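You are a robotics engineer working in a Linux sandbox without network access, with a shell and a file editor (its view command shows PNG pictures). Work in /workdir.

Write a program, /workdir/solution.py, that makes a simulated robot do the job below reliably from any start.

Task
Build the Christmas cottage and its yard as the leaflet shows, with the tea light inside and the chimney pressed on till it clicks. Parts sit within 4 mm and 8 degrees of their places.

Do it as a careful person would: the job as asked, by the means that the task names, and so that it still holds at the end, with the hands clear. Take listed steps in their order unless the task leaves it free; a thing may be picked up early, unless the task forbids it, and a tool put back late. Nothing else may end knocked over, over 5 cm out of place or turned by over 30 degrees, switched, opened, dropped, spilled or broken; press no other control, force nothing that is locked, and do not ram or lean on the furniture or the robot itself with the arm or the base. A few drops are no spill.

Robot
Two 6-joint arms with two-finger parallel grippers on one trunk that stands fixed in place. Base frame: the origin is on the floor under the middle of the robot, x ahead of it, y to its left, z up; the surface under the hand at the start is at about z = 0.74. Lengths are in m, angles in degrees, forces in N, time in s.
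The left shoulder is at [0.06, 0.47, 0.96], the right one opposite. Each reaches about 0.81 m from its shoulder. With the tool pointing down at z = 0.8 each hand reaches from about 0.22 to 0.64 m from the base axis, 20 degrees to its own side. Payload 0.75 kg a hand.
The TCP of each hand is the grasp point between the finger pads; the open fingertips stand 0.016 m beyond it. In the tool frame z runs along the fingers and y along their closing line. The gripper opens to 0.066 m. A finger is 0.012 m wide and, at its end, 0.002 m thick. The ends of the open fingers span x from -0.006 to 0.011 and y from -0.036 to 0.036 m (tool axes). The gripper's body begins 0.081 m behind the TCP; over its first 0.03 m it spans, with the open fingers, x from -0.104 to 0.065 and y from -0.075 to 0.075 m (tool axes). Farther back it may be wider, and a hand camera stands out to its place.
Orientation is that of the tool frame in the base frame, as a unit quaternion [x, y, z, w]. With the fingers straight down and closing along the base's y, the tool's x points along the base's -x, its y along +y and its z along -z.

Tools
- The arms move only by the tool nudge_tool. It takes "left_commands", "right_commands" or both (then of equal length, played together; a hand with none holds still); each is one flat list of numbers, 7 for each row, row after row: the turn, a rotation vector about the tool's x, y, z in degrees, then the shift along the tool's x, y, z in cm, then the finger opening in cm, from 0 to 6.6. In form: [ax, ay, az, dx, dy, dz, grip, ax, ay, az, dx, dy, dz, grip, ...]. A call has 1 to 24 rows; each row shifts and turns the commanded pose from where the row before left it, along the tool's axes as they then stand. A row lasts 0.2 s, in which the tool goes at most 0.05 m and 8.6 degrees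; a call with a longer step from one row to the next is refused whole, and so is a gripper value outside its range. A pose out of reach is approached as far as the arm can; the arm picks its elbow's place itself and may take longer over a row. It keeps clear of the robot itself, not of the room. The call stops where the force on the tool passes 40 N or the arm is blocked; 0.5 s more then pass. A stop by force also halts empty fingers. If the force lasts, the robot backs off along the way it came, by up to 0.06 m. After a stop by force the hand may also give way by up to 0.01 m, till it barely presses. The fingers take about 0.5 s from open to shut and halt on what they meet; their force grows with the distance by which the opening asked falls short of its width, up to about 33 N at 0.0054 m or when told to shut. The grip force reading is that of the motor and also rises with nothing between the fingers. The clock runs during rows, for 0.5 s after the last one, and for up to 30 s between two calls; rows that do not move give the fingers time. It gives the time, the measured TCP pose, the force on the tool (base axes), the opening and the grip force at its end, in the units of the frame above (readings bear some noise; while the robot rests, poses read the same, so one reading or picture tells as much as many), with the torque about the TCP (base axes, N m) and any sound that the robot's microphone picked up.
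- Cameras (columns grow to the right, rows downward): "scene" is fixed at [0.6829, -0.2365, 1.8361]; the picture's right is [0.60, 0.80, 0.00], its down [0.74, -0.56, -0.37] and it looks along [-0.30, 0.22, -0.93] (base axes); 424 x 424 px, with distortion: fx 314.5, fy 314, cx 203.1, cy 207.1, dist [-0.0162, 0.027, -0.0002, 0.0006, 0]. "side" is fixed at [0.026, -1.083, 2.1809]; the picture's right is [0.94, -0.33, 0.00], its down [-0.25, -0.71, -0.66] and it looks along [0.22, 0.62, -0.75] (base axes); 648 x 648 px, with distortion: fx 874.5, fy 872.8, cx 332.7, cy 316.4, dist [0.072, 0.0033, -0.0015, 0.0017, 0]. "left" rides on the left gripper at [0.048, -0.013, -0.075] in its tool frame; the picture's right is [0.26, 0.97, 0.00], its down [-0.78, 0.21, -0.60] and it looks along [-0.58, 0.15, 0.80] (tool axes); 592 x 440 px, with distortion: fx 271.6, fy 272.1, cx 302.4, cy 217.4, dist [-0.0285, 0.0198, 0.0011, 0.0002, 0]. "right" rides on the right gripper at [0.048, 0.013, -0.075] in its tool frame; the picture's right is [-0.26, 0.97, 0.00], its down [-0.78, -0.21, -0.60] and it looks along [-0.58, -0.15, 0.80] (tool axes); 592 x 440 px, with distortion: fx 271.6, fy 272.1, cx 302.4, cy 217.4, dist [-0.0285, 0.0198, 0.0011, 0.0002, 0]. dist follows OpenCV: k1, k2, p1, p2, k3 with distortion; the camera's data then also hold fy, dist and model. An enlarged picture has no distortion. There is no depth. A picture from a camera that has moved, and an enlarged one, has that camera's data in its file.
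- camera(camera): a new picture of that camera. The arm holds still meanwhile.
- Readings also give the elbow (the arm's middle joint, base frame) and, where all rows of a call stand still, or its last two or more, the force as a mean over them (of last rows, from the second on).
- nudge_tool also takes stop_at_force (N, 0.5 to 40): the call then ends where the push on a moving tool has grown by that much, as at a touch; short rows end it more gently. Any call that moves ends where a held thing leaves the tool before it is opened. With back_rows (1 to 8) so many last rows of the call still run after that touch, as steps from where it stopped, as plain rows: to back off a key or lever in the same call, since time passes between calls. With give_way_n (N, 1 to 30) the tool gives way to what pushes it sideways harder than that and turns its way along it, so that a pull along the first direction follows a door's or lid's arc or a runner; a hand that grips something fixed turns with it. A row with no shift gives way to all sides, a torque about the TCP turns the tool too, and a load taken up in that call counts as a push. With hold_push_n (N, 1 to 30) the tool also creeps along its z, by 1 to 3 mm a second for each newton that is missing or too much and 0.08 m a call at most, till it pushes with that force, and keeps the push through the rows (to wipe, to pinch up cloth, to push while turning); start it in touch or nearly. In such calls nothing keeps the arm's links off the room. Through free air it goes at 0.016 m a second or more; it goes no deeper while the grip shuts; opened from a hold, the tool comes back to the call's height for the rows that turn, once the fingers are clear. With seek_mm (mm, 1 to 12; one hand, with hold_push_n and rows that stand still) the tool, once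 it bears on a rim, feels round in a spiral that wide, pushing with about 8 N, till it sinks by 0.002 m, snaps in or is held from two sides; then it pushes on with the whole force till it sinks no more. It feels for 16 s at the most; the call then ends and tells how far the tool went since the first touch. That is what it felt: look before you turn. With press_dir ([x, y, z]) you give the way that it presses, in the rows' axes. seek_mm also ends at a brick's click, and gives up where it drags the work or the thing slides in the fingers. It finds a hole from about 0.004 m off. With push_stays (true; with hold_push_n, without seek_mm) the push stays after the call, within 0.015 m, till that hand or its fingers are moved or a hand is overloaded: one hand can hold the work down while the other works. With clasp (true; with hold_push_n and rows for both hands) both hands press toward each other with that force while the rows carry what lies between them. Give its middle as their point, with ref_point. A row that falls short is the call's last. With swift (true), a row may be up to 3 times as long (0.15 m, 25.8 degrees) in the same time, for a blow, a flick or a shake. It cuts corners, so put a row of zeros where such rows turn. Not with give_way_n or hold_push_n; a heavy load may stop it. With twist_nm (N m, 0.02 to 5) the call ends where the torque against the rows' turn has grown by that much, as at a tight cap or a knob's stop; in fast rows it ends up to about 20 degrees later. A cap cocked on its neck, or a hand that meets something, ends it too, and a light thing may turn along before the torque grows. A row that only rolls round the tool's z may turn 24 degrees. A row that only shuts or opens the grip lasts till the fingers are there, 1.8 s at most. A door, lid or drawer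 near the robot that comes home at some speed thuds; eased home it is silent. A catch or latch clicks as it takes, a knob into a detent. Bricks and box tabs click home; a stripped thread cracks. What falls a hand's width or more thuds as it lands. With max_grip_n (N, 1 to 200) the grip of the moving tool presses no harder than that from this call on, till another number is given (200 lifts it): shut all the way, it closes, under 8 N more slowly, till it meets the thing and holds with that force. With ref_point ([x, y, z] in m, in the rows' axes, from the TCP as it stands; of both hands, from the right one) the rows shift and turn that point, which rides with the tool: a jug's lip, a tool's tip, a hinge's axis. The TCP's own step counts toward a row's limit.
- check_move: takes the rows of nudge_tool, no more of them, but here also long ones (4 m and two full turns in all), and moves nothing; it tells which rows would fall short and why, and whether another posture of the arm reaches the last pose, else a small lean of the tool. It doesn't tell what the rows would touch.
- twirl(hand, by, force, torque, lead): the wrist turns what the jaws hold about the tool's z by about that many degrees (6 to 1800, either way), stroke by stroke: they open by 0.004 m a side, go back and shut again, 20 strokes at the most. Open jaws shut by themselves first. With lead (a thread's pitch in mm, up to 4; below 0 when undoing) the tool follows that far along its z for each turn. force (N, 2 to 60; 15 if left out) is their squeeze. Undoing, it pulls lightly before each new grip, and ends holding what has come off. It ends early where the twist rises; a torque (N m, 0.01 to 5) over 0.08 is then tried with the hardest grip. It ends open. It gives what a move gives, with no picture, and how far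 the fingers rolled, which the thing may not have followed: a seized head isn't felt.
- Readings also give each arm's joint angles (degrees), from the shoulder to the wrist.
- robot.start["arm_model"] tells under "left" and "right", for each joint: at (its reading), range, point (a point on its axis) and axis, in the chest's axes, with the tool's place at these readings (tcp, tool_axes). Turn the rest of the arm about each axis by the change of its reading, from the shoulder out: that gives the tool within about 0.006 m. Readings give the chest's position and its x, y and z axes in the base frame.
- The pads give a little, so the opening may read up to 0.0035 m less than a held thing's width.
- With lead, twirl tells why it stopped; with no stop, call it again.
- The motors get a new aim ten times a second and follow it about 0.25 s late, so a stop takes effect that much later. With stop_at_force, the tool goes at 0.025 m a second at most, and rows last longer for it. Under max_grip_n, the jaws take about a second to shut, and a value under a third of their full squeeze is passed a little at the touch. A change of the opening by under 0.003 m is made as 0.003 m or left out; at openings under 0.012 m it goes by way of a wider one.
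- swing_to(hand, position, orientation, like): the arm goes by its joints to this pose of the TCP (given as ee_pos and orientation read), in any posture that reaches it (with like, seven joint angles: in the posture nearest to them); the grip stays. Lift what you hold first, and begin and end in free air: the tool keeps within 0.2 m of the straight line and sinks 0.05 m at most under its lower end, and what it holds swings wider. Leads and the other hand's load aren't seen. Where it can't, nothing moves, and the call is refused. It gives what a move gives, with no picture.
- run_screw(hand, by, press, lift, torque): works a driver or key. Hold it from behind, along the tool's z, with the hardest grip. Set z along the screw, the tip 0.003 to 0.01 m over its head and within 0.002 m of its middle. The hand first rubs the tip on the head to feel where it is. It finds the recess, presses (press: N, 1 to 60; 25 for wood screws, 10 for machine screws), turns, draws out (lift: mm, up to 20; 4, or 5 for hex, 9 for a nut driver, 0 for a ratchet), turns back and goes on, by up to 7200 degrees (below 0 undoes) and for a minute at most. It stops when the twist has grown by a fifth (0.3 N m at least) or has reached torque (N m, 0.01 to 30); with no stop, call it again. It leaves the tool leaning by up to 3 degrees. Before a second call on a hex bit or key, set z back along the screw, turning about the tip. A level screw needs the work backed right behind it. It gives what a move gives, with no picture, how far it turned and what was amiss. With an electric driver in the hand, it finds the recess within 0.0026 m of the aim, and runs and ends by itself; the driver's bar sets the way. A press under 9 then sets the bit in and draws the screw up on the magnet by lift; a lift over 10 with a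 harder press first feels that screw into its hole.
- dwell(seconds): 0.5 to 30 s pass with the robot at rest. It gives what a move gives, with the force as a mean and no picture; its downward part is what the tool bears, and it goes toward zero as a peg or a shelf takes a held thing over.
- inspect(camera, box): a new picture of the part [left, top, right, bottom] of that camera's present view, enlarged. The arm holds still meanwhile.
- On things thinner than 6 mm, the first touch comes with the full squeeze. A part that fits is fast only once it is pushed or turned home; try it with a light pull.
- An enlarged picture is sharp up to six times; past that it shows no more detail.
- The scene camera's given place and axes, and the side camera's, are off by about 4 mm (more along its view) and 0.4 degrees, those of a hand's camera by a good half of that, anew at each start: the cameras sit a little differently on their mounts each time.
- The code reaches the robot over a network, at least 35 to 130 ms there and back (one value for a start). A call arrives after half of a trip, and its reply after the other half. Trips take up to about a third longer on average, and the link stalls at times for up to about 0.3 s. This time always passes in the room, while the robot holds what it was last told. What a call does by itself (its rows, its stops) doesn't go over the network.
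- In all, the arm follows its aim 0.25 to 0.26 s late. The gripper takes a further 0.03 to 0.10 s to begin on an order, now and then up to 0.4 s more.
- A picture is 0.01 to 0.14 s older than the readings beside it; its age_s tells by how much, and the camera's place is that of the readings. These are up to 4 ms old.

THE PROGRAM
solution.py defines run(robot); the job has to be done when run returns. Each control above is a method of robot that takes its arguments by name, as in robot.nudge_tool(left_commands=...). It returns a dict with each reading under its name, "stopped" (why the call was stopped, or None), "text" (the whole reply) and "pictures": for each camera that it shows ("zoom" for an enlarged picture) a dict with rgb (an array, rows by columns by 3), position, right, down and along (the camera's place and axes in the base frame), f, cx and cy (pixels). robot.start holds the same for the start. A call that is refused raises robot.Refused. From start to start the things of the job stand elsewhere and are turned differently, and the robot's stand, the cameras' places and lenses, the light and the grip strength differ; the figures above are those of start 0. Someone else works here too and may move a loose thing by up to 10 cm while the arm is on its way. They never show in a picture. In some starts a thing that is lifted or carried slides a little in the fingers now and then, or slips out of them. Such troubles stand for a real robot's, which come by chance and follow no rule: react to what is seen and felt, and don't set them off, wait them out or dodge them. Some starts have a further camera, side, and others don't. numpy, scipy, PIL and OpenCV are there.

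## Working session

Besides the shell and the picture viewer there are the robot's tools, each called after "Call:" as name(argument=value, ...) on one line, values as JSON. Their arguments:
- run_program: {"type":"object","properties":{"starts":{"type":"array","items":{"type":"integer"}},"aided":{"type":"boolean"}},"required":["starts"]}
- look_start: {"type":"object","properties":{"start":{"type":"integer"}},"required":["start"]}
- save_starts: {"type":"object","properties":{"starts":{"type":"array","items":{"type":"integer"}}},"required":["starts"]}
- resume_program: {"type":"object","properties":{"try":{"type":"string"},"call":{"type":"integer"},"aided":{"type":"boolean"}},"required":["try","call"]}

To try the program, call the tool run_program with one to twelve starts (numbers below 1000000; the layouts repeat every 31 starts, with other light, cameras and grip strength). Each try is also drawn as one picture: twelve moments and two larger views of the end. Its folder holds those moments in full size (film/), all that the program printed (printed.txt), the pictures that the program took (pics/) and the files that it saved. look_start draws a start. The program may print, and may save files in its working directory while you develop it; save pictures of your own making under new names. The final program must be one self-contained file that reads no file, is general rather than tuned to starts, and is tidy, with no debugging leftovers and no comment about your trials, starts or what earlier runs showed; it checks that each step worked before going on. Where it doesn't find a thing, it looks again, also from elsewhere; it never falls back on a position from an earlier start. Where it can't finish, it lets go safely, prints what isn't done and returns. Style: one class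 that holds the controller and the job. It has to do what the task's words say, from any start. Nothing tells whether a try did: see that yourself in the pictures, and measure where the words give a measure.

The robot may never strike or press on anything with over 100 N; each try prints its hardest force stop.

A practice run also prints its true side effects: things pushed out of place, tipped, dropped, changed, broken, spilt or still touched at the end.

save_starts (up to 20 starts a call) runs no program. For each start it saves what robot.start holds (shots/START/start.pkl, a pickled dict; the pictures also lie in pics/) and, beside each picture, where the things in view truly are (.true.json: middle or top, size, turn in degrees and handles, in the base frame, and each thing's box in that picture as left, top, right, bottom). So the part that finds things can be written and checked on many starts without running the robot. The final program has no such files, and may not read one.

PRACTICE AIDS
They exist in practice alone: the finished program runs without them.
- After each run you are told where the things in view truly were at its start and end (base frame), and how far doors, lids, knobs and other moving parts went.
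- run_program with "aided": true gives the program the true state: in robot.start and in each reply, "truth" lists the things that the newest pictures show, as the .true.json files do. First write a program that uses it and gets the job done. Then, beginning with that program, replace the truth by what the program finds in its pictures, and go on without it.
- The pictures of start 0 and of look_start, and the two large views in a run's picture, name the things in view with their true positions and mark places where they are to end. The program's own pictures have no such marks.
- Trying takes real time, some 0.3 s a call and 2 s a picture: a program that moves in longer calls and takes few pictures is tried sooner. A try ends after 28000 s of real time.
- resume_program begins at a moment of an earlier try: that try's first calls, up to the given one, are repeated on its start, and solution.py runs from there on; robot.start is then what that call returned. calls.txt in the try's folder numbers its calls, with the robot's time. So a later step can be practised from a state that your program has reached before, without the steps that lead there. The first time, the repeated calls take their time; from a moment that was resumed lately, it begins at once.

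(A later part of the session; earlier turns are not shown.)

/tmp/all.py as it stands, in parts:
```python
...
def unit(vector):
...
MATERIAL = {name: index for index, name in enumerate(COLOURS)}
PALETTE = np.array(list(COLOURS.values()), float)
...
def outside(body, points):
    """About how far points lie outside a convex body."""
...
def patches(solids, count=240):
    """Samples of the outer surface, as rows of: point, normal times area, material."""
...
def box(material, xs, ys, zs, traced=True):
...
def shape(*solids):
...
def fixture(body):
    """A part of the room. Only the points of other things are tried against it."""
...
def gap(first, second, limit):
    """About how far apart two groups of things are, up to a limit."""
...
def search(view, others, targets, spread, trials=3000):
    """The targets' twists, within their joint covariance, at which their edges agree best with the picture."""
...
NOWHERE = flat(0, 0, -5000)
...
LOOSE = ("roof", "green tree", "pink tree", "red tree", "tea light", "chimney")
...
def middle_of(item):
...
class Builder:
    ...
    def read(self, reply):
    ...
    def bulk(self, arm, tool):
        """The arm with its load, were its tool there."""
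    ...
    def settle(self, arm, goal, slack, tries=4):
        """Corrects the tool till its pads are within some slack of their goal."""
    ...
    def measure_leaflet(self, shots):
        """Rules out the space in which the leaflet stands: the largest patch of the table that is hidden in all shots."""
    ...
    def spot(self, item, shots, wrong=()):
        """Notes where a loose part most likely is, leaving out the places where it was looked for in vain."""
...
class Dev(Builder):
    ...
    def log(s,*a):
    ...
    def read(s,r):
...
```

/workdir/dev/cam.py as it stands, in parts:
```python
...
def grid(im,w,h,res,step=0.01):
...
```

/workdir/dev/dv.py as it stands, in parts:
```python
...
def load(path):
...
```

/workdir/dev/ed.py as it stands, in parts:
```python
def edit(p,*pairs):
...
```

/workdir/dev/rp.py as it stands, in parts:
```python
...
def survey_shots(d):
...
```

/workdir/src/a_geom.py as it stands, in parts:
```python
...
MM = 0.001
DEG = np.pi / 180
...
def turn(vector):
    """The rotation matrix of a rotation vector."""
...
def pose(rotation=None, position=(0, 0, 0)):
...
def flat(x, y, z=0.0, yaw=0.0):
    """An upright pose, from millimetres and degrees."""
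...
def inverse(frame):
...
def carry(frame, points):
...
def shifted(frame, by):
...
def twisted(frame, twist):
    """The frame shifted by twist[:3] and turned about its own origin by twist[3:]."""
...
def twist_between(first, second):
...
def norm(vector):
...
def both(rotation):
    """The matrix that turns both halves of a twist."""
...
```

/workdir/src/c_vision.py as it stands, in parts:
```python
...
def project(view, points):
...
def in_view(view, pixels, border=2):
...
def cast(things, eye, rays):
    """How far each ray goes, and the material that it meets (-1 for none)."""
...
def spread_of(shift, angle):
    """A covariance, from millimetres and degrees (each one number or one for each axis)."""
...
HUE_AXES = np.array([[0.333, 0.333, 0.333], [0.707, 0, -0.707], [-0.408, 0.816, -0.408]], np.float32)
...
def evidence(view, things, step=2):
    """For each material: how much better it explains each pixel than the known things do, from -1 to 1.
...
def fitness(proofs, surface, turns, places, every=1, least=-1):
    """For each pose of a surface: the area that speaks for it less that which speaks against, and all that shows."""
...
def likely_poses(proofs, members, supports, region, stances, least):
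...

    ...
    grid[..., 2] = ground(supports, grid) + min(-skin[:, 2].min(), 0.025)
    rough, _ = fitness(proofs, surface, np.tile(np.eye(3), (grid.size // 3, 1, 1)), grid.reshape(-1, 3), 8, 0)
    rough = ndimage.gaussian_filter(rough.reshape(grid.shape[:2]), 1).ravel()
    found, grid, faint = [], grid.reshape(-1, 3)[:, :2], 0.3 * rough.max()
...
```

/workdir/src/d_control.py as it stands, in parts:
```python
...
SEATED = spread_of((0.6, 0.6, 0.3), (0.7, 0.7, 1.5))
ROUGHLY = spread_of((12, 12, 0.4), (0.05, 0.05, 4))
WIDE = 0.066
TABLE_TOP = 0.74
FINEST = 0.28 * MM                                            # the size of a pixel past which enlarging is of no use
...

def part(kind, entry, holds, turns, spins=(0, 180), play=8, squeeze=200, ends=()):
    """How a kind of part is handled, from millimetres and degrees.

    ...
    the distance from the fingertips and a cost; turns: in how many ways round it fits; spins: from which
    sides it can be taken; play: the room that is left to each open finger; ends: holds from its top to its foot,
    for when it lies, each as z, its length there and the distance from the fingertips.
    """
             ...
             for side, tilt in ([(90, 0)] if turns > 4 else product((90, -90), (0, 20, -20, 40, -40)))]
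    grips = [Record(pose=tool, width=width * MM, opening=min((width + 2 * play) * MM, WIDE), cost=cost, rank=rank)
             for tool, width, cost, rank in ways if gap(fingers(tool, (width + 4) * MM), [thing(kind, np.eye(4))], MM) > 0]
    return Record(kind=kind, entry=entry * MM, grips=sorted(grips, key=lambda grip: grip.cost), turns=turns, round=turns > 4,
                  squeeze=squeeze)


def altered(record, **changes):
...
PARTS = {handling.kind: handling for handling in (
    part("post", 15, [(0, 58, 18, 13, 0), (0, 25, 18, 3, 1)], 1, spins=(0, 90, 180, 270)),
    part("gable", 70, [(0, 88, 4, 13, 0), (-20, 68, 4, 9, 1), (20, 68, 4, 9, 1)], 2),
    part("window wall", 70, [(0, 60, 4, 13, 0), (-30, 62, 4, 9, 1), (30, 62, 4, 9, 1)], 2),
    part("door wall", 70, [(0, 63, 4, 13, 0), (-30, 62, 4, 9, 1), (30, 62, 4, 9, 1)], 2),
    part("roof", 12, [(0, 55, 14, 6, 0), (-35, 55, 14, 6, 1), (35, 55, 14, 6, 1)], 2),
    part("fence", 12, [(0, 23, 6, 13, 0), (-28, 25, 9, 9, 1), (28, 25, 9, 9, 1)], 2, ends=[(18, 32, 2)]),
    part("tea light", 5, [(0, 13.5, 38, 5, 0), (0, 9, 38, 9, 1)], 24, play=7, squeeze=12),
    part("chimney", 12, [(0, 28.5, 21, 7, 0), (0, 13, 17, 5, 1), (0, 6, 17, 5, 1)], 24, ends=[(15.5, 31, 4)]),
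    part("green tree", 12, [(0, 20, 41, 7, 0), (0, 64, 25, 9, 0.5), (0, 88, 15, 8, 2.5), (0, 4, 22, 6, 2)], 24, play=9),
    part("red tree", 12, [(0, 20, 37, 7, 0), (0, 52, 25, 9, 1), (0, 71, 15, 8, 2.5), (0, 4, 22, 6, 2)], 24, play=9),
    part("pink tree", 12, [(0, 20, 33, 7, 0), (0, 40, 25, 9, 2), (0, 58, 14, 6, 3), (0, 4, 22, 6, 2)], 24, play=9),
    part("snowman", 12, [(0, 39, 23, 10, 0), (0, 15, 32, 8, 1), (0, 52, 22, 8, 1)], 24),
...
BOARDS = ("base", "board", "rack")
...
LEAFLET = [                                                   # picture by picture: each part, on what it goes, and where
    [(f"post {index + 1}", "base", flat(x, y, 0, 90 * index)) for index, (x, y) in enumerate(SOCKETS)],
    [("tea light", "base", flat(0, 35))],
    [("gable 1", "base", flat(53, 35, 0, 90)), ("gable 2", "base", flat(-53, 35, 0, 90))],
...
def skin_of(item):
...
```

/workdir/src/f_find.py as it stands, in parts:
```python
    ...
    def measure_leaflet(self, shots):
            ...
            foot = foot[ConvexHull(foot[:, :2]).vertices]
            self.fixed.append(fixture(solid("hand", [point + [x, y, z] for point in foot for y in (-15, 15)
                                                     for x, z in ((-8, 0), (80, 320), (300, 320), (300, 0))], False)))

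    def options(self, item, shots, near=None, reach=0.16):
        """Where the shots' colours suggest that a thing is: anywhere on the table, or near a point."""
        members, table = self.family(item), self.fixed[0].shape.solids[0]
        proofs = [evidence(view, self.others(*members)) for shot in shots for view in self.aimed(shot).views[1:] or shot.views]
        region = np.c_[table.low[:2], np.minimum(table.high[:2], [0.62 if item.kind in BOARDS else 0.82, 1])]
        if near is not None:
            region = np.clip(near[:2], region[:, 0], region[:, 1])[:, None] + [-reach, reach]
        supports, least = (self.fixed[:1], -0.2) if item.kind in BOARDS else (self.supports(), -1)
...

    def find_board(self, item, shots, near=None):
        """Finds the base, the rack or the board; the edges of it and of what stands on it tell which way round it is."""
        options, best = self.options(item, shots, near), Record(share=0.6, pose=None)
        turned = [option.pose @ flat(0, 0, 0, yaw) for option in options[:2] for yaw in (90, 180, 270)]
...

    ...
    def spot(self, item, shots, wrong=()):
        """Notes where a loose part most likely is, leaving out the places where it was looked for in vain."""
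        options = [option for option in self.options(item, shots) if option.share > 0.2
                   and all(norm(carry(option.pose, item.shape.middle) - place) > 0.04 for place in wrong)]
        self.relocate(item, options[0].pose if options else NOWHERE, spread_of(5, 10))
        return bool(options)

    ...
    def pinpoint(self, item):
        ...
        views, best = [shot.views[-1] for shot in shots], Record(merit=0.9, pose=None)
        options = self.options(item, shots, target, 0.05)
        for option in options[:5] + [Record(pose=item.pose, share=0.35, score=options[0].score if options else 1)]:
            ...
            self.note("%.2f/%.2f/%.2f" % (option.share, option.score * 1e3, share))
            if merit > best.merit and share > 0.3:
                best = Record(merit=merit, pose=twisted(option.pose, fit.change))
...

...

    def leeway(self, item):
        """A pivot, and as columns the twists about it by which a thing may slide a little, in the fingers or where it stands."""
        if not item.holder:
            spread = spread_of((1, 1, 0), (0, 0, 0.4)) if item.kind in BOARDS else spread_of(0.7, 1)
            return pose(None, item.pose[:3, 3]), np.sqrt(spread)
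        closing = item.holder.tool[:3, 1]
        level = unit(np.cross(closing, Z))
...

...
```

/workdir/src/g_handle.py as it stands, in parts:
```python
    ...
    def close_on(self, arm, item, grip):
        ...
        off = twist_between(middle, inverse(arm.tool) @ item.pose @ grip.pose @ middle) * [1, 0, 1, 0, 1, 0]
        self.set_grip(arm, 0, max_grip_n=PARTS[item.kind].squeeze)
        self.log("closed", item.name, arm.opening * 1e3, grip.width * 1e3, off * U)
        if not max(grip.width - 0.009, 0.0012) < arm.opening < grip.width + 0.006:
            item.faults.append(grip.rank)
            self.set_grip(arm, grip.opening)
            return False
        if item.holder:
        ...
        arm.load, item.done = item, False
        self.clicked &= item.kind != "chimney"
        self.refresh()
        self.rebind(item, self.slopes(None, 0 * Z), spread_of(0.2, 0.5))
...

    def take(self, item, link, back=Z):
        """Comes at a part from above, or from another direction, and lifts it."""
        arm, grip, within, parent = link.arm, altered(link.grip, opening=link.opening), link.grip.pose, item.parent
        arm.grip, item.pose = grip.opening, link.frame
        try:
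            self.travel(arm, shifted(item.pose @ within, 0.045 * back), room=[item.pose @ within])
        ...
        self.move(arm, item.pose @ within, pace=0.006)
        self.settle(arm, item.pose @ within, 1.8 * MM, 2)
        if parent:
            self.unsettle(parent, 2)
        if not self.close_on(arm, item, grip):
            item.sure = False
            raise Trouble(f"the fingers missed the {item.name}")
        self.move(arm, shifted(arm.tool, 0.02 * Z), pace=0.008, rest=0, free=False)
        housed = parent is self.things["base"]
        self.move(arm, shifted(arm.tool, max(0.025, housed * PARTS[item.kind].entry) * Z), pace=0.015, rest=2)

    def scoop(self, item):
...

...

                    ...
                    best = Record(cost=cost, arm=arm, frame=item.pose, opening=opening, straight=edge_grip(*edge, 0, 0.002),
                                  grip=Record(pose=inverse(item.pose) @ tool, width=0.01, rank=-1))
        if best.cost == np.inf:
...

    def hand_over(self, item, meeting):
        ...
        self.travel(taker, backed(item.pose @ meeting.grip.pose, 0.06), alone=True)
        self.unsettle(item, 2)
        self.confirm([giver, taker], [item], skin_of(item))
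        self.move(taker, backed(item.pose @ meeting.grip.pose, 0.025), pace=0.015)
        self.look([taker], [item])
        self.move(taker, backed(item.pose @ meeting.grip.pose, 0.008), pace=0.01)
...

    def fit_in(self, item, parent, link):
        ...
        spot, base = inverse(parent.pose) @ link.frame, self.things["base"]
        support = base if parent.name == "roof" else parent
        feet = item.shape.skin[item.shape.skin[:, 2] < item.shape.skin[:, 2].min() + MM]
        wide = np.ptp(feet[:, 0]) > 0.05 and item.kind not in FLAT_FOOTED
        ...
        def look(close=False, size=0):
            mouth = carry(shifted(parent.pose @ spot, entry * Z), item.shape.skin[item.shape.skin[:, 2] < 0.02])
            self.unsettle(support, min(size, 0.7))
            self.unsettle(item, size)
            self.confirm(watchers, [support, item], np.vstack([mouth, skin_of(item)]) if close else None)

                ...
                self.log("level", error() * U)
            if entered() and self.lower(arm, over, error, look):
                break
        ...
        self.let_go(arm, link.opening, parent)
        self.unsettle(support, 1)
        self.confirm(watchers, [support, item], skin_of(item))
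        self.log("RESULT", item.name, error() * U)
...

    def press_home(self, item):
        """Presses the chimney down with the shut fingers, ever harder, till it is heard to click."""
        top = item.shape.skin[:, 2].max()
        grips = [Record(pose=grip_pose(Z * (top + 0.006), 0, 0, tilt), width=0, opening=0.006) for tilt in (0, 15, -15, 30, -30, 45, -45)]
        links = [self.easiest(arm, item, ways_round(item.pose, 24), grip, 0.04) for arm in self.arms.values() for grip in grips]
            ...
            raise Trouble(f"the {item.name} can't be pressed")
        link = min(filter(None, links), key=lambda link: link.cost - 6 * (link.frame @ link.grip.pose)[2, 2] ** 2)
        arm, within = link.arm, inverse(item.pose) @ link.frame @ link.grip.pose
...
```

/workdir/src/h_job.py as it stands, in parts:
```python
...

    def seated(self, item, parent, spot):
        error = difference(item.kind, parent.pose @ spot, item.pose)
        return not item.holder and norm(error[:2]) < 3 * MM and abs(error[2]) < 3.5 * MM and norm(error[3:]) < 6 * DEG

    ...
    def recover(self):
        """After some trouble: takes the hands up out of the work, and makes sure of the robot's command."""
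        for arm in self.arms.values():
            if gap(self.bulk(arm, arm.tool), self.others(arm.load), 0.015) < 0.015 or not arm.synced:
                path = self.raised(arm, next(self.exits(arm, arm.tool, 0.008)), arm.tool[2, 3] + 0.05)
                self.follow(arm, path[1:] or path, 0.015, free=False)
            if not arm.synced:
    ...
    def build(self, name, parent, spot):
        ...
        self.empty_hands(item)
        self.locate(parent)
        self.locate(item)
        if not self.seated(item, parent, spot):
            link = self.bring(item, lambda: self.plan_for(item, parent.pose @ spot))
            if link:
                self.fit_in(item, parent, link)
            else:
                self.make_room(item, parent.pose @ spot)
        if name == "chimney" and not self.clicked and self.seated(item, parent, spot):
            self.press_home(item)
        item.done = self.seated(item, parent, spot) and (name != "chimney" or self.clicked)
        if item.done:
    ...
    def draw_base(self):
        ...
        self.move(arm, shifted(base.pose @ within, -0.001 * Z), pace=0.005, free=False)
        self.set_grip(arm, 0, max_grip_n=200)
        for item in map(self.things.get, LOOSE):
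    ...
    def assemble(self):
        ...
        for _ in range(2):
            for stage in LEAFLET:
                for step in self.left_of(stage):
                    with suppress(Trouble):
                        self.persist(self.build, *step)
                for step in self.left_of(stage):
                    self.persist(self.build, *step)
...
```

Call:
run_program(starts=[7,19], aided=true)

```text
start 7: the program ran to its end; ended at 293 s after 142 calls; force stops 0; side effects: none; picture: runs/031_start7/film.png
truly, at the start (base frame, m): snowy yard base middle [0.52, 0.02, 0.752], turned -95.0 degrees; grooved corner post middle [0.371, 0.464, 0.785], turned -98.0 degrees; grooved corner post middle [0.362, 0.398, 0.785], turned -98.0 degrees; grooved corner post middle [0.353, 0.333, 0.785], turned -98.0 degrees; grooved corner post middle [0.344, 0.268, 0.785], turned -98.0 degrees; door wall middle [0.426, 0.421, 0.793], turned -98.0 degrees; window wall middle [0.408, 0.292, 0.793], turned -98.0 degrees; gable wall middle [0.488, 0.433, 0.812], turned -98.0 degrees; gable wall middle [0.563, 0.422, 0.812], turned -98.0 degrees; battery tea light middle [0.357, -0.242, 0.776], turned 57.0 degrees; cottage roof middle [0.568, 0.266, 0.794], turned -17.0 degrees; picket fence middle [0.337, -0.365, 0.77], turned -96.0 degrees; picket fence middle [0.392, -0.37, 0.77], turned -96.0 degrees; green brush tree middle [0.612, -0.201, 0.798], turned -121.0 degrees; pink brush tree middle [0.544, -0.305, 0.786], turned -96.0 degrees; red brush tree middle [0.536, -0.389, 0.794], turned -96.0 degrees
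truly, at the end (base frame, m): snowy yard base middle [0.52, 0.02, 0.752], turned -95.0 degrees; grooved corner post middle [0.371, 0.464, 0.785], turned -98.0 degrees; grooved corner post middle [0.362, 0.398, 0.785], turned -98.0 degrees; grooved corner post middle [0.353, 0.333, 0.785], turned -98.0 degrees; grooved corner post middle [0.344, 0.268, 0.785], turned -98.0 degrees; door wall middle [0.426, 0.421, 0.793], turned -98.0 degrees; window wall middle [0.408, 0.292, 0.793], turned -98.0 degrees; gable wall middle [0.488, 0.433, 0.812], turned -98.0 degrees; gable wall middle [0.563, 0.422, 0.812], turned -98.0 degrees; battery tea light middle [0.343, -0.249, 0.776], turned 55.0 degrees; cottage roof middle [0.568, 0.266, 0.794], turned -17.0 degrees; picket fence middle [0.314, -0.371, 0.77], turned -99.0 degrees; picket fence middle [0.368, -0.379, 0.77], turned -99.0 degrees; green brush tree middle [0.614, -0.202, 0.799], turned -116.0 degrees; pink brush tree middle [0.523, -0.322, 0.786], turned -9.0 degrees; red brush tree middle [0.51, -0.406, 0.794], turned -100.0 degrees

start 19: the program ran to its end; ended at 476 s after 273 calls; force stops 0; side effects: cottage fir1 on the floor; picture: runs/031_start19/film.png
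truly, at the start (base frame, m): snowy yard base middle [0.517, -0.003, 0.752], turned -84.0 degrees; grooved corner post middle [0.406, 0.465, 0.785], turned -105.0 degrees; grooved corner post middle [0.388, 0.402, 0.785], turned -105.0 degrees; grooved corner post middle [0.371, 0.338, 0.785], turned -105.0 degrees; grooved corner post middle [0.353, 0.274, 0.785], turned -105.0 degrees; door wall middle [0.454, 0.415, 0.793], turned -105.0 degrees; window wall middle [0.42, 0.29, 0.793], turned -105.0 degrees; gable wall middle [0.517, 0.419, 0.812], turned -105.0 degrees; gable wall middle [0.59, 0.399, 0.812], turned -105.0 degrees; battery tea light middle [0.61, -0.457, 0.765], turned -166.0 degrees; cottage roof middle [0.538, 0.252, 0.794], turned 128.0 degrees; picket fence middle [0.366, -0.385, 0.77], turned -87.0 degrees; picket fence middle [0.421, -0.383, 0.77], turned -87.0 degrees; green brush tree middle [0.705, -0.256, 0.754], turned 108.0 degrees; pink brush tree middle [0.316, -0.369, 0.78], turned -13.0 degrees; red brush tree middle [0.711, -0.308, 0.754], turned -83.0 degrees
truly, at the end (base frame, m): snowy yard base middle [0.517, -0.003, 0.752], turned -84.0 degrees; grooved corner post middle [0.406, 0.465, 0.785], turned -105.0 degrees; grooved corner post middle [0.388, 0.402, 0.785], turned -105.0 degrees; grooved corner post middle [0.371, 0.338, 0.785], turned -105.0 degrees; grooved corner post middle [0.353, 0.274, 0.785], turned -105.0 degrees; door wall middle [0.454, 0.415, 0.793], turned -105.0 degrees; window wall middle [0.42, 0.29, 0.793], turned -105.0 degrees; gable wall middle [0.517, 0.419, 0.812], turned -105.0 degrees; gable wall middle [0.59, 0.399, 0.812], turned -105.0 degrees; battery tea light middle [0.61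, -0.457, 0.765], turned -166.0 degrees; cottage roof middle [0.538, 0.252, 0.794], turned 128.0 degrees; picket fence middle [0.366, -0.385, 0.77], turned -87.0 degrees; picket fence middle [0.421, -0.383, 0.77], turned -87.0 degrees; green brush tree middle [0.705, -0.256, 0.754], turned 108.0 degrees; pink brush tree middle [0.461, -0.123, 0.013], turned 37.0 degrees; red brush tree middle [0.711, -0.308, 0.754], turned -83.0 degrees
```

```bash
cd /workdir && for s in 7 19; do grep -v "see#\|doubt" runs/031_start$s/log.txt | cut -c1-170 | head -22; done
```

```text
[27 60s] PIN#19 pink tree True [ 547.71 -305.68  785.83] tilt 0 0.69/1.54/0.75 0.47/1.15/0.56 0.39/1.09/0.48 0.39/1.07/0.55 0.35/1.07/0.41 0.35/1.54/0.80
[40 89s] TEST 40 20 5 27.2(7N) 3.9:27.0 7.0:27.0 9.1:27.0 9.2:27.0 8.1:26.9 2.6:26.9
[58 124s] TEST 58 45 5 15.5(6N) 4.6:15.0 5.6:15.0 7.8:15.0 7.8:15.0 7.8:15.0 -2.7:15.0
[74 158s] TEST 40 20 12 27.4(10N) 3.7:27.0 7.3:27.0 9.3:27.0 9.1:27.0 4.9:27.0 -1.0:26.9
[92 197s] TEST 58 45 12 15.1(10N) 5.4:14.8 7.3:14.6 8.7:14.6 6.7:14.6 10.0:14.6 -0.2:14.5
[108 223s] TEST 58 45 200 0.0(25N) 5.8:0.0 7.7:0.0 7.6:0.0 7.6:0.0 7.8:0.0 3.9:0.0
[124 256s]   reply ['stopped in row 6 (right hand): the held thing left the tool; the commanded pose is now the measured one'] [0.1, 0.3, -0.8] [0.0, 0.3, 0.8]
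[124 256s] TEST 40 20 200 27.9(33N) 5.3:26.2 8.8:25.8 8.7:25.7 8.7:25.7 8.4:25.2 7.8:0.0
[140 290s] TEST 20 20 200 32.3(33N) 2.7:32.3 5.1:32.3 6.4:32.3 7.3:32.3 7.3:32.3 -0.9:32.3
[142 293s] no link
[28 59s] PIN#19 pink tree True [ 320.24 -367.32  780.14] tilt 0 0.87/2.34/0.83 0.63/1.66/0.84 0.64/1.50/0.52 0.47/1.24/0.39 0.39/1.22/0.39 0.35/2.34/0.81
[43 96s] TEST 40 20 5 26.5(6N) 2.1:26.5 5.2:26.5 6.9:26.3 7.2:26.3 7.2:26.3 -0.6:26.3
[58 122s] TEST 58 45 5 14.6(8N) 3.5:14.6 6.3:14.6 7.8:14.6 7.8:14.6 7.8:14.6 0.1:14.4
[75 160s] TEST 40 20 12 25.4(10N) 3.3:25.4 5.7:25.4 7.1:25.2 7.3:25.2 7.2:25.2 -0.7:25.2
[85 176s]   reply ['stopped in row 6 (right hand): the held thing left the tool; the commanded pose is now the measured one'] [0.5, -0.5, -0.1] [-0.9, 0.4, 0.4]
[86 178s]   reply ['heard: thud']
[90 187s] TEST 58 45 12 14.2(10N) 3.7:0.0 9.8:0.0 10.1:0.0 10.2:0.0 10.3:0.0 2.5:0.0
[97 204s]   seek#25 pink tree 0.31>0.36
[97 204s] TROUBLE the pink tree is not where it was expected
[108 224s] PIN#28 pink tree False [ 320.2  -367.53  779.91] tilt 1 0.35/1000.00/0.10
[153 293s] PIN#46 pink tree False [452.89 449.1  787.62] tilt 138 0.35/1000.00/0.30
[167 314s] TROUBLE the pink tree can't be found
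[210 381s] PIN#70 pink tree False [457.9  456.45 769.87] tilt 104 0.35/1000.00/0.28
[224 401s] TROUBLE the pink tree can't be found
[273 476s] TROUBLE the pink tree can't be found
```

```bash
cd /workdir
python - <<'E'
import sys; sys.path.insert(0,'dev')
from ed import *
edit('src/d_control.py',
('''def part(kind, entry, holds, turns, spins=(0, 180), play=8, squeeze=200, ends=()):''','''def part(kind, entry, holds, turns, spins=(0, 180), play=8, gentle=None, ends=()):'''),
('''    sides it can be taken; play: the room that is left to each open finger; ends: holds from its top to its foot,
    for when it lies, each as z, its length there and the distance from the fingertips.''',
'''    sides it can be taken; play: the room that is left to each open finger; gentle: by their numbers, the squeeze
    for holds that are frail, or on a cone that would be squeezed out; ends: holds from its top to its foot, for
    when it lies, each as z, its length there and the distance from the fingertips.'''),
('''opening=min((width + 2 * play) * MM, WIDE), cost=cost, rank=rank)
''','''opening=min((width + 2 * play) * MM, WIDE), cost=cost, rank=rank,
                    squeeze=(gentle or {}).get(rank, FULL_SQUEEZE))
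'''),
(''', turns=turns, round=turns > 4,
                  squeeze=squeeze)''',''', turns=turns, round=turns > 4)'''),
('play=7, squeeze=12)','play=7, gentle={0: 12, 1: 12})'),
('(0, 88, 15, 8, 2.5), (0, 4, 22, 6, 2)], 24, play=9),','(0, 88, 15, 8, 2.5), (0, 4, 22, 6, 2)], 24,\n         play=9, gentle={1: 10, 2: 10}),'),
('(0, 71, 15, 8, 2.5), (0, 4, 22, 6, 2)], 24, play=9),','(0, 71, 15, 8, 3), (0, 4, 22, 6, 2)], 24,\n         play=9, gentle={1: 8, 2: 8}),'),
('(0, 40, 25, 9, 2), (0, 58, 14, 6, 3), (0, 4, 22, 6, 2)], 24, play=9),','(0, 40, 25, 9, 3.5), (0, 58, 14, 6, 6), (0, 4, 22, 6, 2)], 24,\n         play=9, gentle={1: 5, 2: 5}),'),
('WIDE = 0.066\n','WIDE, FULL_SQUEEZE = 0.066, 200\n'),
)
edit('src/c_vision.py',
('''    rough, _ = fitness(proofs, surface, np.tile(np.eye(3), (grid.size // 3, 1, 1)), grid.reshape(-1, 3), 8, 0)
''','''    rough = np.max([fitness(proofs, surface, np.tile(turn(axis * 90 * DEG), (grid.size // 3, 1, 1)), grid.reshape(-1, 3), 8, 0)[0]
                    for axis in (0 * Z, X, Y)], 0)
'''))
edit('src/f_find.py',
('for y in (-15, 15)','for y in (-55, 55)'),
('''    def options(self, item, shots, near=None, reach=0.16):
        """Where the shots' colours suggest that a thing is: anywhere on the table, or near a point."""
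        members, table = self.family(item), self.fixed[0].shape.solids[0]
        proofs = [evidence(view, self.others(*members)) for shot''',
'''    def options(self, item, shots, near=None, wrong=()):
        """Where the shots' colours suggest that a thing is: near a point, or anywhere on the table but at the wrong places."""
        members, table = self.family(item), self.fixed[0].shape.solids[0]
        others = self.others(*members) + [fixture(box("hand", *(place[:, None] / MM + [-22, 22]), False)) for place in wrong]
        proofs = [evidence(view, others) for shot'''),
('[-reach, reach]','[-0.05, 0.05]'),
('def find_board(self, item, shots, near=None):','def find_board(self, item, shots):'),
('self.options(item, shots, near), Record','self.options(item, shots), Record'),
('''        options = [option for option in self.options(item, shots) if option.share > 0.2
                   and all(norm(carry(option.pose, item.shape.middle) - place) > 0.04 for place in wrong)]
''','''        options = [option for option in self.options(item, shots, None, wrong) if option.share > 0.2 and not self.taken(item, option.pose)]
'''),
('self.options(item, shots, target, 0.05)','self.options(item, shots, target)'),
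('if merit > best.merit and share > 0.3:','if merit > best.merit and share > 0.3 and not self.taken(item, twisted(option.pose, fit.change)):'),
('''    def leeway(self, item):''','''    def taken(self, item, frame):
        """Whether much of a thing would be inside another one whose pose is known, were it there."""
        points = carry(frame, item.shape.patches[:, :3])
        return any(np.mean(np.min([outside(body, carry(inverse(other.pose), points)) for body in other.shape.solids], 0) < 2 * MM) > 0.5
                   for other in self.things.values() if other.sure and other is not item and other.kind not in BOARDS)

    def leeway(self, item):'''),
('''            spread = spread_of((1, 1, 0), (0, 0, 0.4)) if item.kind in BOARDS else spread_of(0.7, 1)
            return pose(None, item.pose[:3, 3]), np.sqrt(spread)
''','''            lengthwise = 2 if item.kind == "roof" else 0.7
            spread = spread_of((1, 1, 0), (0, 0, 0.4)) if item.kind in BOARDS else spread_of((lengthwise, 0.7, 0.7), 1)
            return pose(None, item.pose[:3, 3]), both(item.pose[:3, :3]) @ np.sqrt(spread)
'''))
edit('src/g_handle.py',
('max_grip_n=PARTS[item.kind].squeeze','max_grip_n=grip.squeeze'),
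('''        self.clicked &= item.kind != "chimney"
''',''),
('''    def take(self, item, link, back=Z):
        """Comes at a part from above, or from another direction, and lifts it."""
        arm, grip, within, parent = link.arm, altered(link.grip, opening=link.opening), link.grip.pose, item.parent
        arm.grip, item.pose = grip.opening, link.frame
''','''    def reach_for(self, item, link, back=Z):
        """Takes the open fingers round a part, from above or from another direction."""
        arm, within = link.arm, link.grip.pose
        arm.grip, item.pose = link.opening, link.frame
'''),
('''            item.faults.append(grip.rank)
            raise
        self.confirm([arm], [parent, item] if parent else [item], skin_of(item))''','''            item.faults.append(link.grip.rank)
            raise
        self.confirm([arm], [item.parent, item] if item.parent else [item], skin_of(item))'''),
('''        self.settle(arm, item.pose @ within, 1.8 * MM, 2)
        if parent:
            self.unsettle(parent, 2)
        if not self.close_on(arm, item, grip):''','''        self.settle(arm, item.pose @ within, 1.8 * MM, 2)

    def take(self, item, link, back=Z):
        """Grips a part and lifts it."""
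        arm, parent = link.arm, item.parent
        self.reach_for(item, link, back)
        if parent:
            self.unsettle(parent, 2)
        if not self.close_on(arm, item, altered(link.grip, opening=link.opening)):'''),
('width=0.01, rank=-1))','width=0.01, rank=-1, squeeze=FULL_SQUEEZE))'),
('''        support = base if parent.name == "roof" else parent
''','''        bearers = [base, parent] if parent.name == "roof" else [parent]
'''),
('''            self.unsettle(support, min(size, 0.7))
            self.unsettle(item, size)
            self.confirm(watchers, [support, item], np''','''            for bearer in bearers:
                self.unsettle(bearer, min(size, 0.7))
            self.unsettle(item, size)
            self.confirm(watchers, bearers + [item], np'''),
('''            if entered() and self.lower(arm, over, error, look):''','''            if entered() and self.lower(arm, over, error, look) or self.fast(item):'''),
('''        self.unsettle(support, 1)
        self.confirm(watchers, [support, item], skin_of(item))''','''        for bearer in bearers:
            self.unsettle(bearer, 1)
        self.confirm(watchers, bearers + [item], skin_of(item))'''),
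('''    def press_home(self, item):
        """Presses the chimney down with the shut fingers, ever harder, till it is heard to click."""
        top = item.shape.skin[:, 2].max()
''','''    def fast(self, item):
        """Whether this is the chimney, and it has clicked onto the roof."""
        return self.clicked and item is self.things["chimney"]

    def press_home(self, item, roof):
        """Presses the chimney down with the shut fingers, ever harder, till it is heard to click."""
        top, roof.done = item.shape.skin[:, 2].max(), False
'''),
('link.cost - 6 * (link','link.cost - 40 * (link'),
('''        self.unsettle(item, 2)
        self.confirm([arm], [self.things["base"], item], skin_of(item))
        self.log("HOME", error := difference(item.kind, self.things["roof"].pose @ flat(0, 0, 60.5), item.pose) * U)
''','''        self.check_roof(arm)

    def check_roof(self, arm):
        """Looks where the base, the roof and the chimney are, after the hand has been at them."""
        focus = [self.things[name] for name in ("base", "roof", "chimney")]
        for item in focus:
            self.unsettle(item, 1.5)
        self.confirm([arm], focus, skin_of(focus[1]))
        self.log("HOME", difference("roof", focus[0].pose @ flat(0, 35, 62), focus[1].pose) * U, difference("chimney", focus[1].pose @ flat(0, 0, 60.5), focus[2].pose) * U)

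    def slide_roof(self, roof, base, spot):
        """Slides the roof back along its ridge, by the chimney that is fast on it."""
        chimney = self.things["chimney"]
        plan = self.plan_for(chimney, chimney.pose)
        if not plan:
            raise Trouble("the roof can't be set straight")
        arm = plan.start.arm
        self.reach_for(chimney, plan.start)
        shift = (base.pose @ spot - roof.pose)[:3, 3] * [1, 1, 0]
        off = (chimney.pose @ plan.start.grip.pose - arm.tool)[:3, 3] @ arm.tool[:3, 1]
        goal = shifted(arm.tool, shift + off * arm.tool[:3, 1] + MM * Z)
        self.set_grip(arm, 0, max_grip_n=10)
        self.move(arm, goal, pace=0.004)
        self.settle(arm, goal, 0.8 * MM, 3)
        self.log("SLIDE", shift * 1e3, twist_between(goal, arm.tool) * U)
        self.relocate(roof, shifted(roof.pose, shift), SEATED, base)
        self.set_grip(arm, plan.start.opening)
        self.move(arm, shifted(arm.tool, 0.045 * Z), pace=0.012, rest=2)
        self.check_roof(arm)
'''))
edit('src/h_job.py',
('''    def seated(self, item, parent, spot):
        error = difference(item.kind, parent.pose @ spot, item.pose)
        return not item.holder and norm(error[:2]) < 3 * MM and''','''    def seated(self, item, parent, spot, slack=0):
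        """Whether a part is in its place. The roof, which no hole guides, is judged more strictly."""
        error, slack = difference(item.kind, parent.pose @ spot, item.pose), slack + (2 if item.kind == "roof" else 3) * MM
        return not item.holder and norm(error[:2]) < slack and'''),
('''        for arm in self.arms.values():
            if gap(self.bulk(arm, arm.tool), self.others(arm.load)''','''        for arm in self.arms.values():
            if self.fast(arm.load):
                self.let_go(arm, arm.load.grip.opening, self.things["roof"])
            if gap(self.bulk(arm, arm.tool), self.others(arm.load)'''),
('''        self.locate(parent)
        self.locate(item)
        if not self.seated(item, parent, spot):
            link = self.bring(item, lambda: self.plan_for(item, parent.pose @ spot))
            if link:
                self.fit_in(item, parent, link)
''','''        self.locate(parent)
        if self.fast(item):
            self.put(item, parent.pose @ spot, SEATED, parent)
            item.sure = True
        self.locate(item)
        if not self.seated(item, parent, spot):
            if name == "roof" and self.clicked and self.seated(item, parent, spot, 0.013):
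                self.slide_roof(item, parent, spot)
            elif link := self.bring(item, lambda: self.plan_for(item, parent.pose @ spot)):
                self.fit_in(item, parent, link)
'''),
('self.press_home(item)','self.press_home(item, parent)'),
('max_grip_n=200','max_grip_n=FULL_SQUEEZE'),
('''            for stage in LEAFLET:
                for step in self.left_of(stage):
                    with suppress(Trouble):
                        self.persist(self.build, *step)
                for step in self.left_of(stage):''','''            for due in accumulate(LEAFLET):
                for step in self.left_of(due):
                    with suppress(Trouble):
                        self.persist(self.build, *step)
                for step in self.left_of(due):'''),
)
E
head -18 src/a_geom.py; grep -n "^def cast" -A22 src/c_vision.py
```

```text
"""Builds the Christmas cottage kit with two arms."""
from contextlib import suppress
from itertools import islice, product
from types import SimpleNamespace as Record

import cv2
import numpy as np
from scipy import linalg, ndimage
from scipy.spatial import ConvexHull
from scipy.spatial.transform import Rotation

MM = 0.001
DEG = np.pi / 180
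X, Y, Z = np.eye(3)


# ---------------------------------------------------------------- poses

36:def cast(things, eye, rays):
37-    """How far each ray goes, and the material that it meets (-1 for none)."""
38-    depth, material = np.full(len(rays), np.inf), np.full(len(rays), -1)
39-    for item in things:
40-        toward = carry(item.pose, item.shape.middle) - eye
41-        passing = np.flatnonzero(toward @ toward - (rays @ toward) ** 2 < (item.shape.radius + 0.003) ** 2)
42-        if not len(passing):
43-            continue
44-        origin, local = carry(inverse(item.pose), eye), rays[passing] @ item.pose[:3, :3]
45-        toward = item.shape.middles - origin
46-        near = (toward ** 2).sum(1)[:, None] - (toward @ local.T) ** 2 < item.shape.radii[:, None] ** 2
47-        for index in np.flatnonzero(near.any(1)):
48-            body, chosen = item.shape.solids[index], passing[near[index]]
49-            slope = body.planes[:, :3] @ local[near[index]].T
50-            reach = -(body.planes[:, :3] @ origin + body.planes[:, 3])[:, None] / np.where(np.abs(slope) < 1e-9, 1e-9, slope)
51-            enter = np.where(slope < 0, reach, -np.inf).max(0)
52-            leave = np.where(slope >= 0, reach, np.inf).min(0)
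53-            hit = (enter < leave) & (enter > 0) & (enter < depth[chosen])
54-            depth[chosen[hit]], material[chosen[hit]] = enter[hit], body.material
55-    return depth, material
56-
57-
58-def outline(view, things, targets, spacing=4.0):
```

```bash
cd /workdir && sed -i 's/from itertools import islice, product/from itertools import accumulate, islice, product/' src/a_geom.py && cat > dev/t46.py <<'E'
from rp import *
import re
for s in sys.argv[2:]:
    d='/workdir/runs/%s_start%s'%(sys.argv[1],s); b,shots=survey_shots(d); old={n:middle_of(b.things[n]) for n in LOOSE}; log=open(d+'/log.txt').read()
    for n in LOOSE: b.things[n].pose=NOWHERE
    b.fixed=b.fixed[:5]; b.measure_leaflet(shots); out=[]; t=time.process_time()
    for n in LOOSE:
        b.spot(b.things[n],shots); m=re.search(r'PIN#\d+ %s True \[(.*?)\]'%n,log); new=middle_of(b.things[n])
        if m: T=np.array(m[1].split(),float)/1e3; out.append('%s %.0f>%.0f'%(n[:4],norm(old[n]-T)*1e3,norm(new-T)*1e3))
        else: out.append('%s %s'%(n[:4],(new*1e3).round()))
    print(s,*out,'%.0fs'%(time.process_time()-t),flush=True)
E
cd dev; export OMP_NUM_THREADS=1 OPENBLAS_NUM_THREADS=1; python t46.py 030 16 17 18 19 & python t46.py 030 20 21 22 23; wait
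```

```text
20 roof 8>7 gree 5>5 pink 2>3 red  7>3 tea  3>5 chim 5791>5791 29s
16 roof 3>3 gree 4>3 pink 2>2 red  1>13 tea  415>6 chim [ 510. -239.  768.] 31s
17 roof 2>2 gree 1>1 pink 3>4 red  3>2 tea  2>1 chim 3>2 27s
21 roof 16>16 gree 14>7 pink 5>6 red  6>7 tea  47>508 chim 3>3 30s
18 roof 2>2 gree 5>5 pink 4>4 red  4>4 tea  4>2 chim 5>4 29s
22 roof 2>26 gree 2>1 pink 3>1 red  5>3 tea  4>4 chim 1>2 29s
19 roof 6>6 gree 2>2 pink 1>1 red  2>1 tea  0>1 chim 4>2 28s
23 roof 2>3 gree 1>1 pink 1>1 red  4>5 tea  3>1 chim 206>3 29s
```

```bash
cd /workdir && dev/lr 30 21 0 260 150 | grep -v "see#\|hover\|touch\|press\|lower" | head -30; echo; dev/lr 30 20 0 260 150 | grep -v "see#\|hover\|touch\|press\|lower" | head -30
```

```text
[12 4s]   doubt
[12 4s]   doubt
[19 27s]   doubt
[19 27s]   doubt
[26 42s]   doubt
[26 42s] SURVEYED
[34 78s] PIN#19 green tree True [ 591.81 -351.27  804.01] tilt 0 0.64/2.48/0.73 0.46/1.78/0.47 0.33/1.74/0.51 0.30/1.61/0.41 0.34/1.55/0.37 0.35/2.48/
[42 92s] PIN#22 pink tree True [ 574.89 -421.18  780.44] tilt 0 0.74/2.06/0.78 0.50/1.40/0.42 0.45/1.28/0.41 0.41/1.27/0.41 0.35/1.24/0.40 0.35/2.06/0
[51 108s] PIN#25 red tree True [ 512.83 -512.41  755.96] tilt 108 0.67/2.72/0.62 0.60/2.54/0.65 0.61/2.41/0.42 0.47/1.56/0.40 0.11/0.37/0.24 0.35/2.72
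[59 117s] PIN#28 tea light True [799.4  101.9  762.57] tilt 65 0.89/1.70/0.15 0.87/1.50/0.29 0.78/1.50/0.16 0.77/1.46/0.20 0.82/1.41/0.32 0.35/1.70/0.
[70 142s] PIN#31 chimney True [ 539.11 -261.41  767.2 ] tilt 85 0.35/1000.00/0.93
[70 142s] drag [0.44 0.01 0.76] [-0.07  0.01  0.  ]
[79 170s] ring 46.20
[83 176s] drag [0.38 0.02 0.76] [-0. -0.  0.]
[83 176s] drag [0.38 0.02 0.76] [-0. -0.  0.]
[83 176s] ===== post 1 291s real
[83 176s] PLAN post 1 0.2s start left 10/r0 0.01 end left 10/r0 0.02  = 0.1
[86 181s]   seek#35 post 1 0.74>0.74
[90 188s] closed post 1 17.30 18.00 [ 1.11  0.    0.17 -0.    0.33  0.  ]
[92 191s] PLAN post 1 0.0s start left 10/r0 0.00 end left 10/r0 0.02  = 0.0
[118 228s] RESULT post 1 [-0.08  0.22 -0.02  0.31  0.08  0.68]
[118 228s] ===== post 2 350s real
[118 228s] PLAN post 2 0.1s start left 20/r0 0.06 end left 20/r0 0.09  = 0.2
[126 245s] closed post 2 17.30 18.00 [ 0.35 -0.   -0.04  0.    0.18  0.  ]
[128 248s] PLAN post 2 0.0s start left 20/r0 0.00 end left 20/r0 0.07  = 0.1
[138 278s]   seek#47 post 2 0.90>0.91
[159 302s]   seek#52 post 2 0.84>0.88
[181 330s] RESULT post 2 [ 0.22  0.05 -0.32 -0.07 -0.   -0.45]
[181 330s] ===== post 3 456s real
[181 330s] PLAN post 3 0.2s start left 29/r0 0.14 end left 29/r0 0.14  = 0.5

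[12 4s]   doubt
[12 4s]   doubt
[12 4s]   doubt
[19 23s] SURVEYED
[27 60s] PIN#19 green tree True [ 678.19 -247.34  797.75] tilt 0 0.63/2.80/0.82 0.42/1.87/0.54 0.44/1.64/0.74 0.40/1.47/0.79 0.33/1.19/0.83 0.35/2.80/
[37 80s] PIN#22 pink tree True [ 373.47 -241.71  780.18] tilt 0 0.75/2.12/0.86 0.52/1.45/0.38 0.60/1.30/0.51 0.31/1.12/0.36 0.44/1.09/0.36 0.35/2.12/0
[46 95s] PIN#25 red tree True [ 674.16 -169.97  788.84] tilt 0 0.74/2.27/0.87 0.65/1.98/0.43 0.48/1.59/0.47 0.42/1.40/0.46 0.58/1.32/0.44 0.35/2.27/0.
[56 114s] PIN#28 tea light True [ 395.28 -140.27  776.47] tilt 1 0.82/3.00/0.90 0.73/2.46/0.89 0.65/2.31/0.91 0.65/2.27/0.90 0.57/1.82/0.31 0.35/3.00/
[73 145s] PIN#34 chimney True [ 569.37 -347.76  768.33] tilt 86 0.54/0.60/0.91 0.21/0.24/0.90 0.22/0.23/0.21 0.18/0.21/0.23 0.17/0.19/0.52 0.35/0.60/0
[73 145s] PLAN tea light 3.7s start right -20/r0 0.08 end right -20/r0 2.30  = 3.4
[73 145s] drag [0.58 0.06 0.76] [-0.17 -0.02  0.  ]
[76 160s]   doubt
[76 160s]   seek#36 base 0.10>0.20
[76 160s] TROUBLE the base is not where it was expected
[76 160s]   doubt
[85 177s] drag [0.52 0.08 0.76] [-0.11 -0.04  0.  ]
[92 193s] ring 46.50
[96 201s] drag [0.41 0.04 0.76] [ 0. -0.  0.]
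[96 201s] PLAN tea light 2.8s start right -20/r0 0.08 end right -20/r0 1.33  = 2.4
[96 201s] drag [0.41 0.04 0.76] [ 0. -0.  0.]
[96 201s] ===== post 1 299s real
[96 201s] PLAN post 1 0.1s start left 10/r0 0.01 end left 10/r0 0.02  = 0.0
[104 218s] closed post 1 17.00 18.00 [-0.01  0.   -0.17  0.    0.04  0.  ]
[106 221s] PLAN post 1 0.0s start left 10/r0 0.00 end left 10/r0 0.02  = 0.0
[131 251s] RESULT post 1 [ 0.14  0.41 -0.12  0.3  -0.02 -0.31]
[131 251s] ===== post 2 348s real
[131 251s] PLAN post 2 0.1s start left 20/r0 0.06 end left 20/r0 0.06  = 0.1
[139 268s] closed post 2 17.00 18.00 [-0.98  0.   -0.49  0.    0.31 -0.  ]
[141 271s] PLAN post 2 0.0s start left 20/r0 0.00 end left 20/r0 0.06  = 0.1
[213 378s] RESULT post 2 [-0.    0.31 -0.01  0.41  0.07  2.02]
```

```bash
cd /workdir && sed -n 205,213p src/c_vision.py; cat > dev/t47.py <<'E'
from rp import *
import re
# colour of the brick / trees at their true places, in the evidence's axes
def axes(view,things,step=2):
    pixels = np.stack(np.meshgrid(*[np.arange(0.0, size, step) for size in view.size]), -1)
    lens = np.array([[view.focal[0], 0, view.centre[0]], [0, view.focal[1], view.centre[1]], [0, 0, 1]])
    plane = cv2.undistortPoints(pixels.reshape(-1, 1, 2), lens, view.dist)[:, 0]
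    depth, material = (values.reshape(pixels.shape[:2]) for values in cast(things + view.hands, view.pose[:3, 3], unit(np.c_[plane, np.ones(len(plane))]) @ view.pose[:3, :3].T))
    colour, palette = np.log(cv2.GaussianBlur(view.rgb, (0, 0), 0.8)[::step, ::step] + 20), np.log(PALETTE + 20, dtype=np.float32)
    green = np.where(material > 0, colour @ [-1, 2, -1], -1)
    table = np.median(colour[green > np.percentile(green[material > 0], 82)], axis=0)
    return (colour - table + palette[MATERIAL["table"]]) @ HUE_AXES.T, material
P=np.log(PALETTE+20)@HUE_AXES.T
for m in ('brick','board','pink','red'): print(m,P[MATERIAL[m]])
for s in sys.argv[2:]:
    d='/workdir/runs/%s_start%s'%(sys.argv[1],s); b,shots=survey_shots(d); m=re.search(r'PIN#\d+ chimney True \[(.*?)\]',open(d+'/log.txt').read())
    T=np.array(m[1].split() if m else [510,-239,768],float)/1e3; out=[]
    for h in shots:
        for v in h.views[1:] or h.views:
            px=project(v,T)
            if not in_view(v,px,12): continue
            c,mat=axes(v,b.others(b.things['chimney'])); x,y=(px/2).astype(int); w=c[y-4:y+5,x-4:x+5].reshape(-1,3)
            if mat[y,x]==0: continue
            k=np.argsort(w[:,2])[:6]; out.append(h.camera[0]+str(np.median(w[k],0)))
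    print(s,*out)
E
cd dev; export OMP_NUM_THREADS=1 OPENBLAS_NUM_THREADS=1; python t47.py 030 16 17 18 19 20 21 22 23; cd ..; python - <<'E'
import re,glob,collections
R=collections.defaultdict(list)
for f in glob.glob('runs/02[789]*/log.txt')+glob.glob('runs/030*/log.txt'):
    for l in open(f):
        m=re.search(r'PIN#\d+ (.*) True .*tilt (\d+) (.*)',l)
        if m:
            o=[tuple(map(float,x.split('/'))) for x in m[3].split() if x.count('/')==2]
            b=max((x for x in o if x[2]>.3),key=lambda x:x[2]+x[0]*x[1]/max(o[0][1],1e-3),default=None)
            if b: R[m[1].rstrip(' 1234')].append((b[2],b[0],f[5:-8]))
for k,v in R.items(): print(k,len(v),sorted(v)[:5])
E
```

```text
# ---------------------------------------------------------------- finding things by their colours

HUE_AXES = np.array([[0.333, 0.333, 0.333], [0.707, 0, -0.707], [-0.408, 0.816, -0.408]], np.float32)
BEARINGS = unit(Rotation.create_group("I").apply([0.3, 0.15, 1]))


brick [ 4.78  0.43 -0.14]
board [5.01 0.17 0.02]
pink [ 4.86  0.22 -0.11]
red [ 4.46  0.37 -0.19]
16 s[ 4.86  0.41 -0.15] l[ 5.15  0.19 -0.07] r[ 4.66  0.44 -0.17] s[ 4.88  0.43 -0.15] r[ 4.75  0.46 -0.17]
17 s[ 4.58  0.47 -0.17] r[ 4.61  0.46 -0.16] r[ 4.57  0.47 -0.17]
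18 s[ 4.96  0.39 -0.15] s[ 4.97  0.38 -0.14] s[ 4.96  0.39 -0.14] l[ 5.24  0.09 -0.03]
19 s[ 4.89  0.39 -0.15] r[ 4.62  0.47 -0.17] s[ 4.88  0.39 -0.14]
20 s[ 5.06  0.34 -0.11] s[ 4.97  0.35 -0.12] r[ 4.97  0.31 -0.11] s[ 5.08  0.34 -0.12] s[ 4.87  0.37 -0.12] s[ 4.94  0.36 -0.12] l[ 4.96  0.22 -0.08] r[ 4.99  0.33 -0.12]
21 s[ 4.78  0.43 -0.15] l[ 4.47  0.39 -0.14] s[ 4.76  0.43 -0.15] r[ 4.69  0.45 -0.16]
22 s[ 4.94  0.36 -0.14] s[ 4.74  0.37 -0.13] r[ 4.78  0.37 -0.12] s[ 4.91  0.36 -0.14] s[ 4.75  0.37 -0.13] s[ 4.9   0.35 -0.14] s[ 4.82  0.38 -0.13] l[ 4.55  0.31 -0.12] r[ 4.79  0.39 -0.14]
23 s[ 4.77  0.43 -0.14] s[ 4.77  0.44 -0.14] s[ 4.8   0.45 -0.15] l[ 4.48  0.38 -0.14] r[ 4.63  0.44 -0.16]
green tree 41 [(0.47, 0.76, '027_start14'), (0.6, 0.76, '028_start32'), (0.62, 0.79, '029_start41'), (0.64, 0.7, '029_start44'), (0.66, 0.78, '029_start41')]
pink tree 38 [(0.39, 0.92, '029_start42'), (0.71, 0.73, '028_start32'), (0.73, 0.72, '028_start15'), (0.73, 0.83, '028_start14'), (0.74, 0.69, '029_start7')]
red tree 37 [(0.62, 0.67, '030_start21'), (0.69, 0.71, '028_start35'), (0.73, 0.74, '028_start39'), (0.73, 0.81, '029_start43'), (0.77, 0.39, '030_start19')]
tea light 39 [(0.32, 0.82, '030_start21'), (0.54, 0.83, '027_start10'), (0.62, 0.79, '029_start41'), (0.75, 0.57, '029_start7'), (0.75, 0.68, '030_start23')]
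chimney 38 [(0.64, 0.61, '030_start22'), (0.64, 0.64, '029_start46'), (0.72, 0.91, '029_start42'), (0.78, 0.68, '029_start7'), (0.79, 0.67, '028_start7')]
roof 37 [(0.49, 0.64, '027_start15'), (0.53, 0.65, '028_start15'), (0.68, 0.35, '029_start7'), (0.68, 0.59, '028_start37'), (0.69, 0.72, '027_start10')]
post 8 [(0.73, 0.6, '029_start43'), (0.74, 0.59, '029_start41'), (0.76, 0.64, '029_start31'), (0.79, 0.68, '029_start46'), (0.83, 0.61, '029_start7')]
gable 9 [(0.61, 0.54, '029_start42'), (0.93, 0.48, '029_start46'), (0.93, 0.7, '029_start41'), (0.94, 0.15, '029_start31'), (0.95, 0.35, '029_start43')]
window wall 6 [(0.35, 0.8, '029_start44'), (0.84, 0.25, '029_start41'), (0.9, 0.62, '029_start46'), (0.94, 0.89, '029_start44'), (0.97, 0.85, '029_start44')]
fence 6 [(0.41, 0.5, '029_start42'), (0.43, 0.64, '029_start44'), (0.5, 0.35, '029_start34'), (0.5, 0.79, '029_start46'), (0.5, 0.88, '029_start44')]
door wall 4 [(0.88, 0.41, '029_start34'), (0.94, 0.15, '029_start31'), (0.97, 0.61, '028_start7'), (0.98, 0.68, '029_start7')]
snowman 1 [(0.85, 0.61, '029_start34')]
lamp 1 [(0.95, 0.32, '029_start31')]
```

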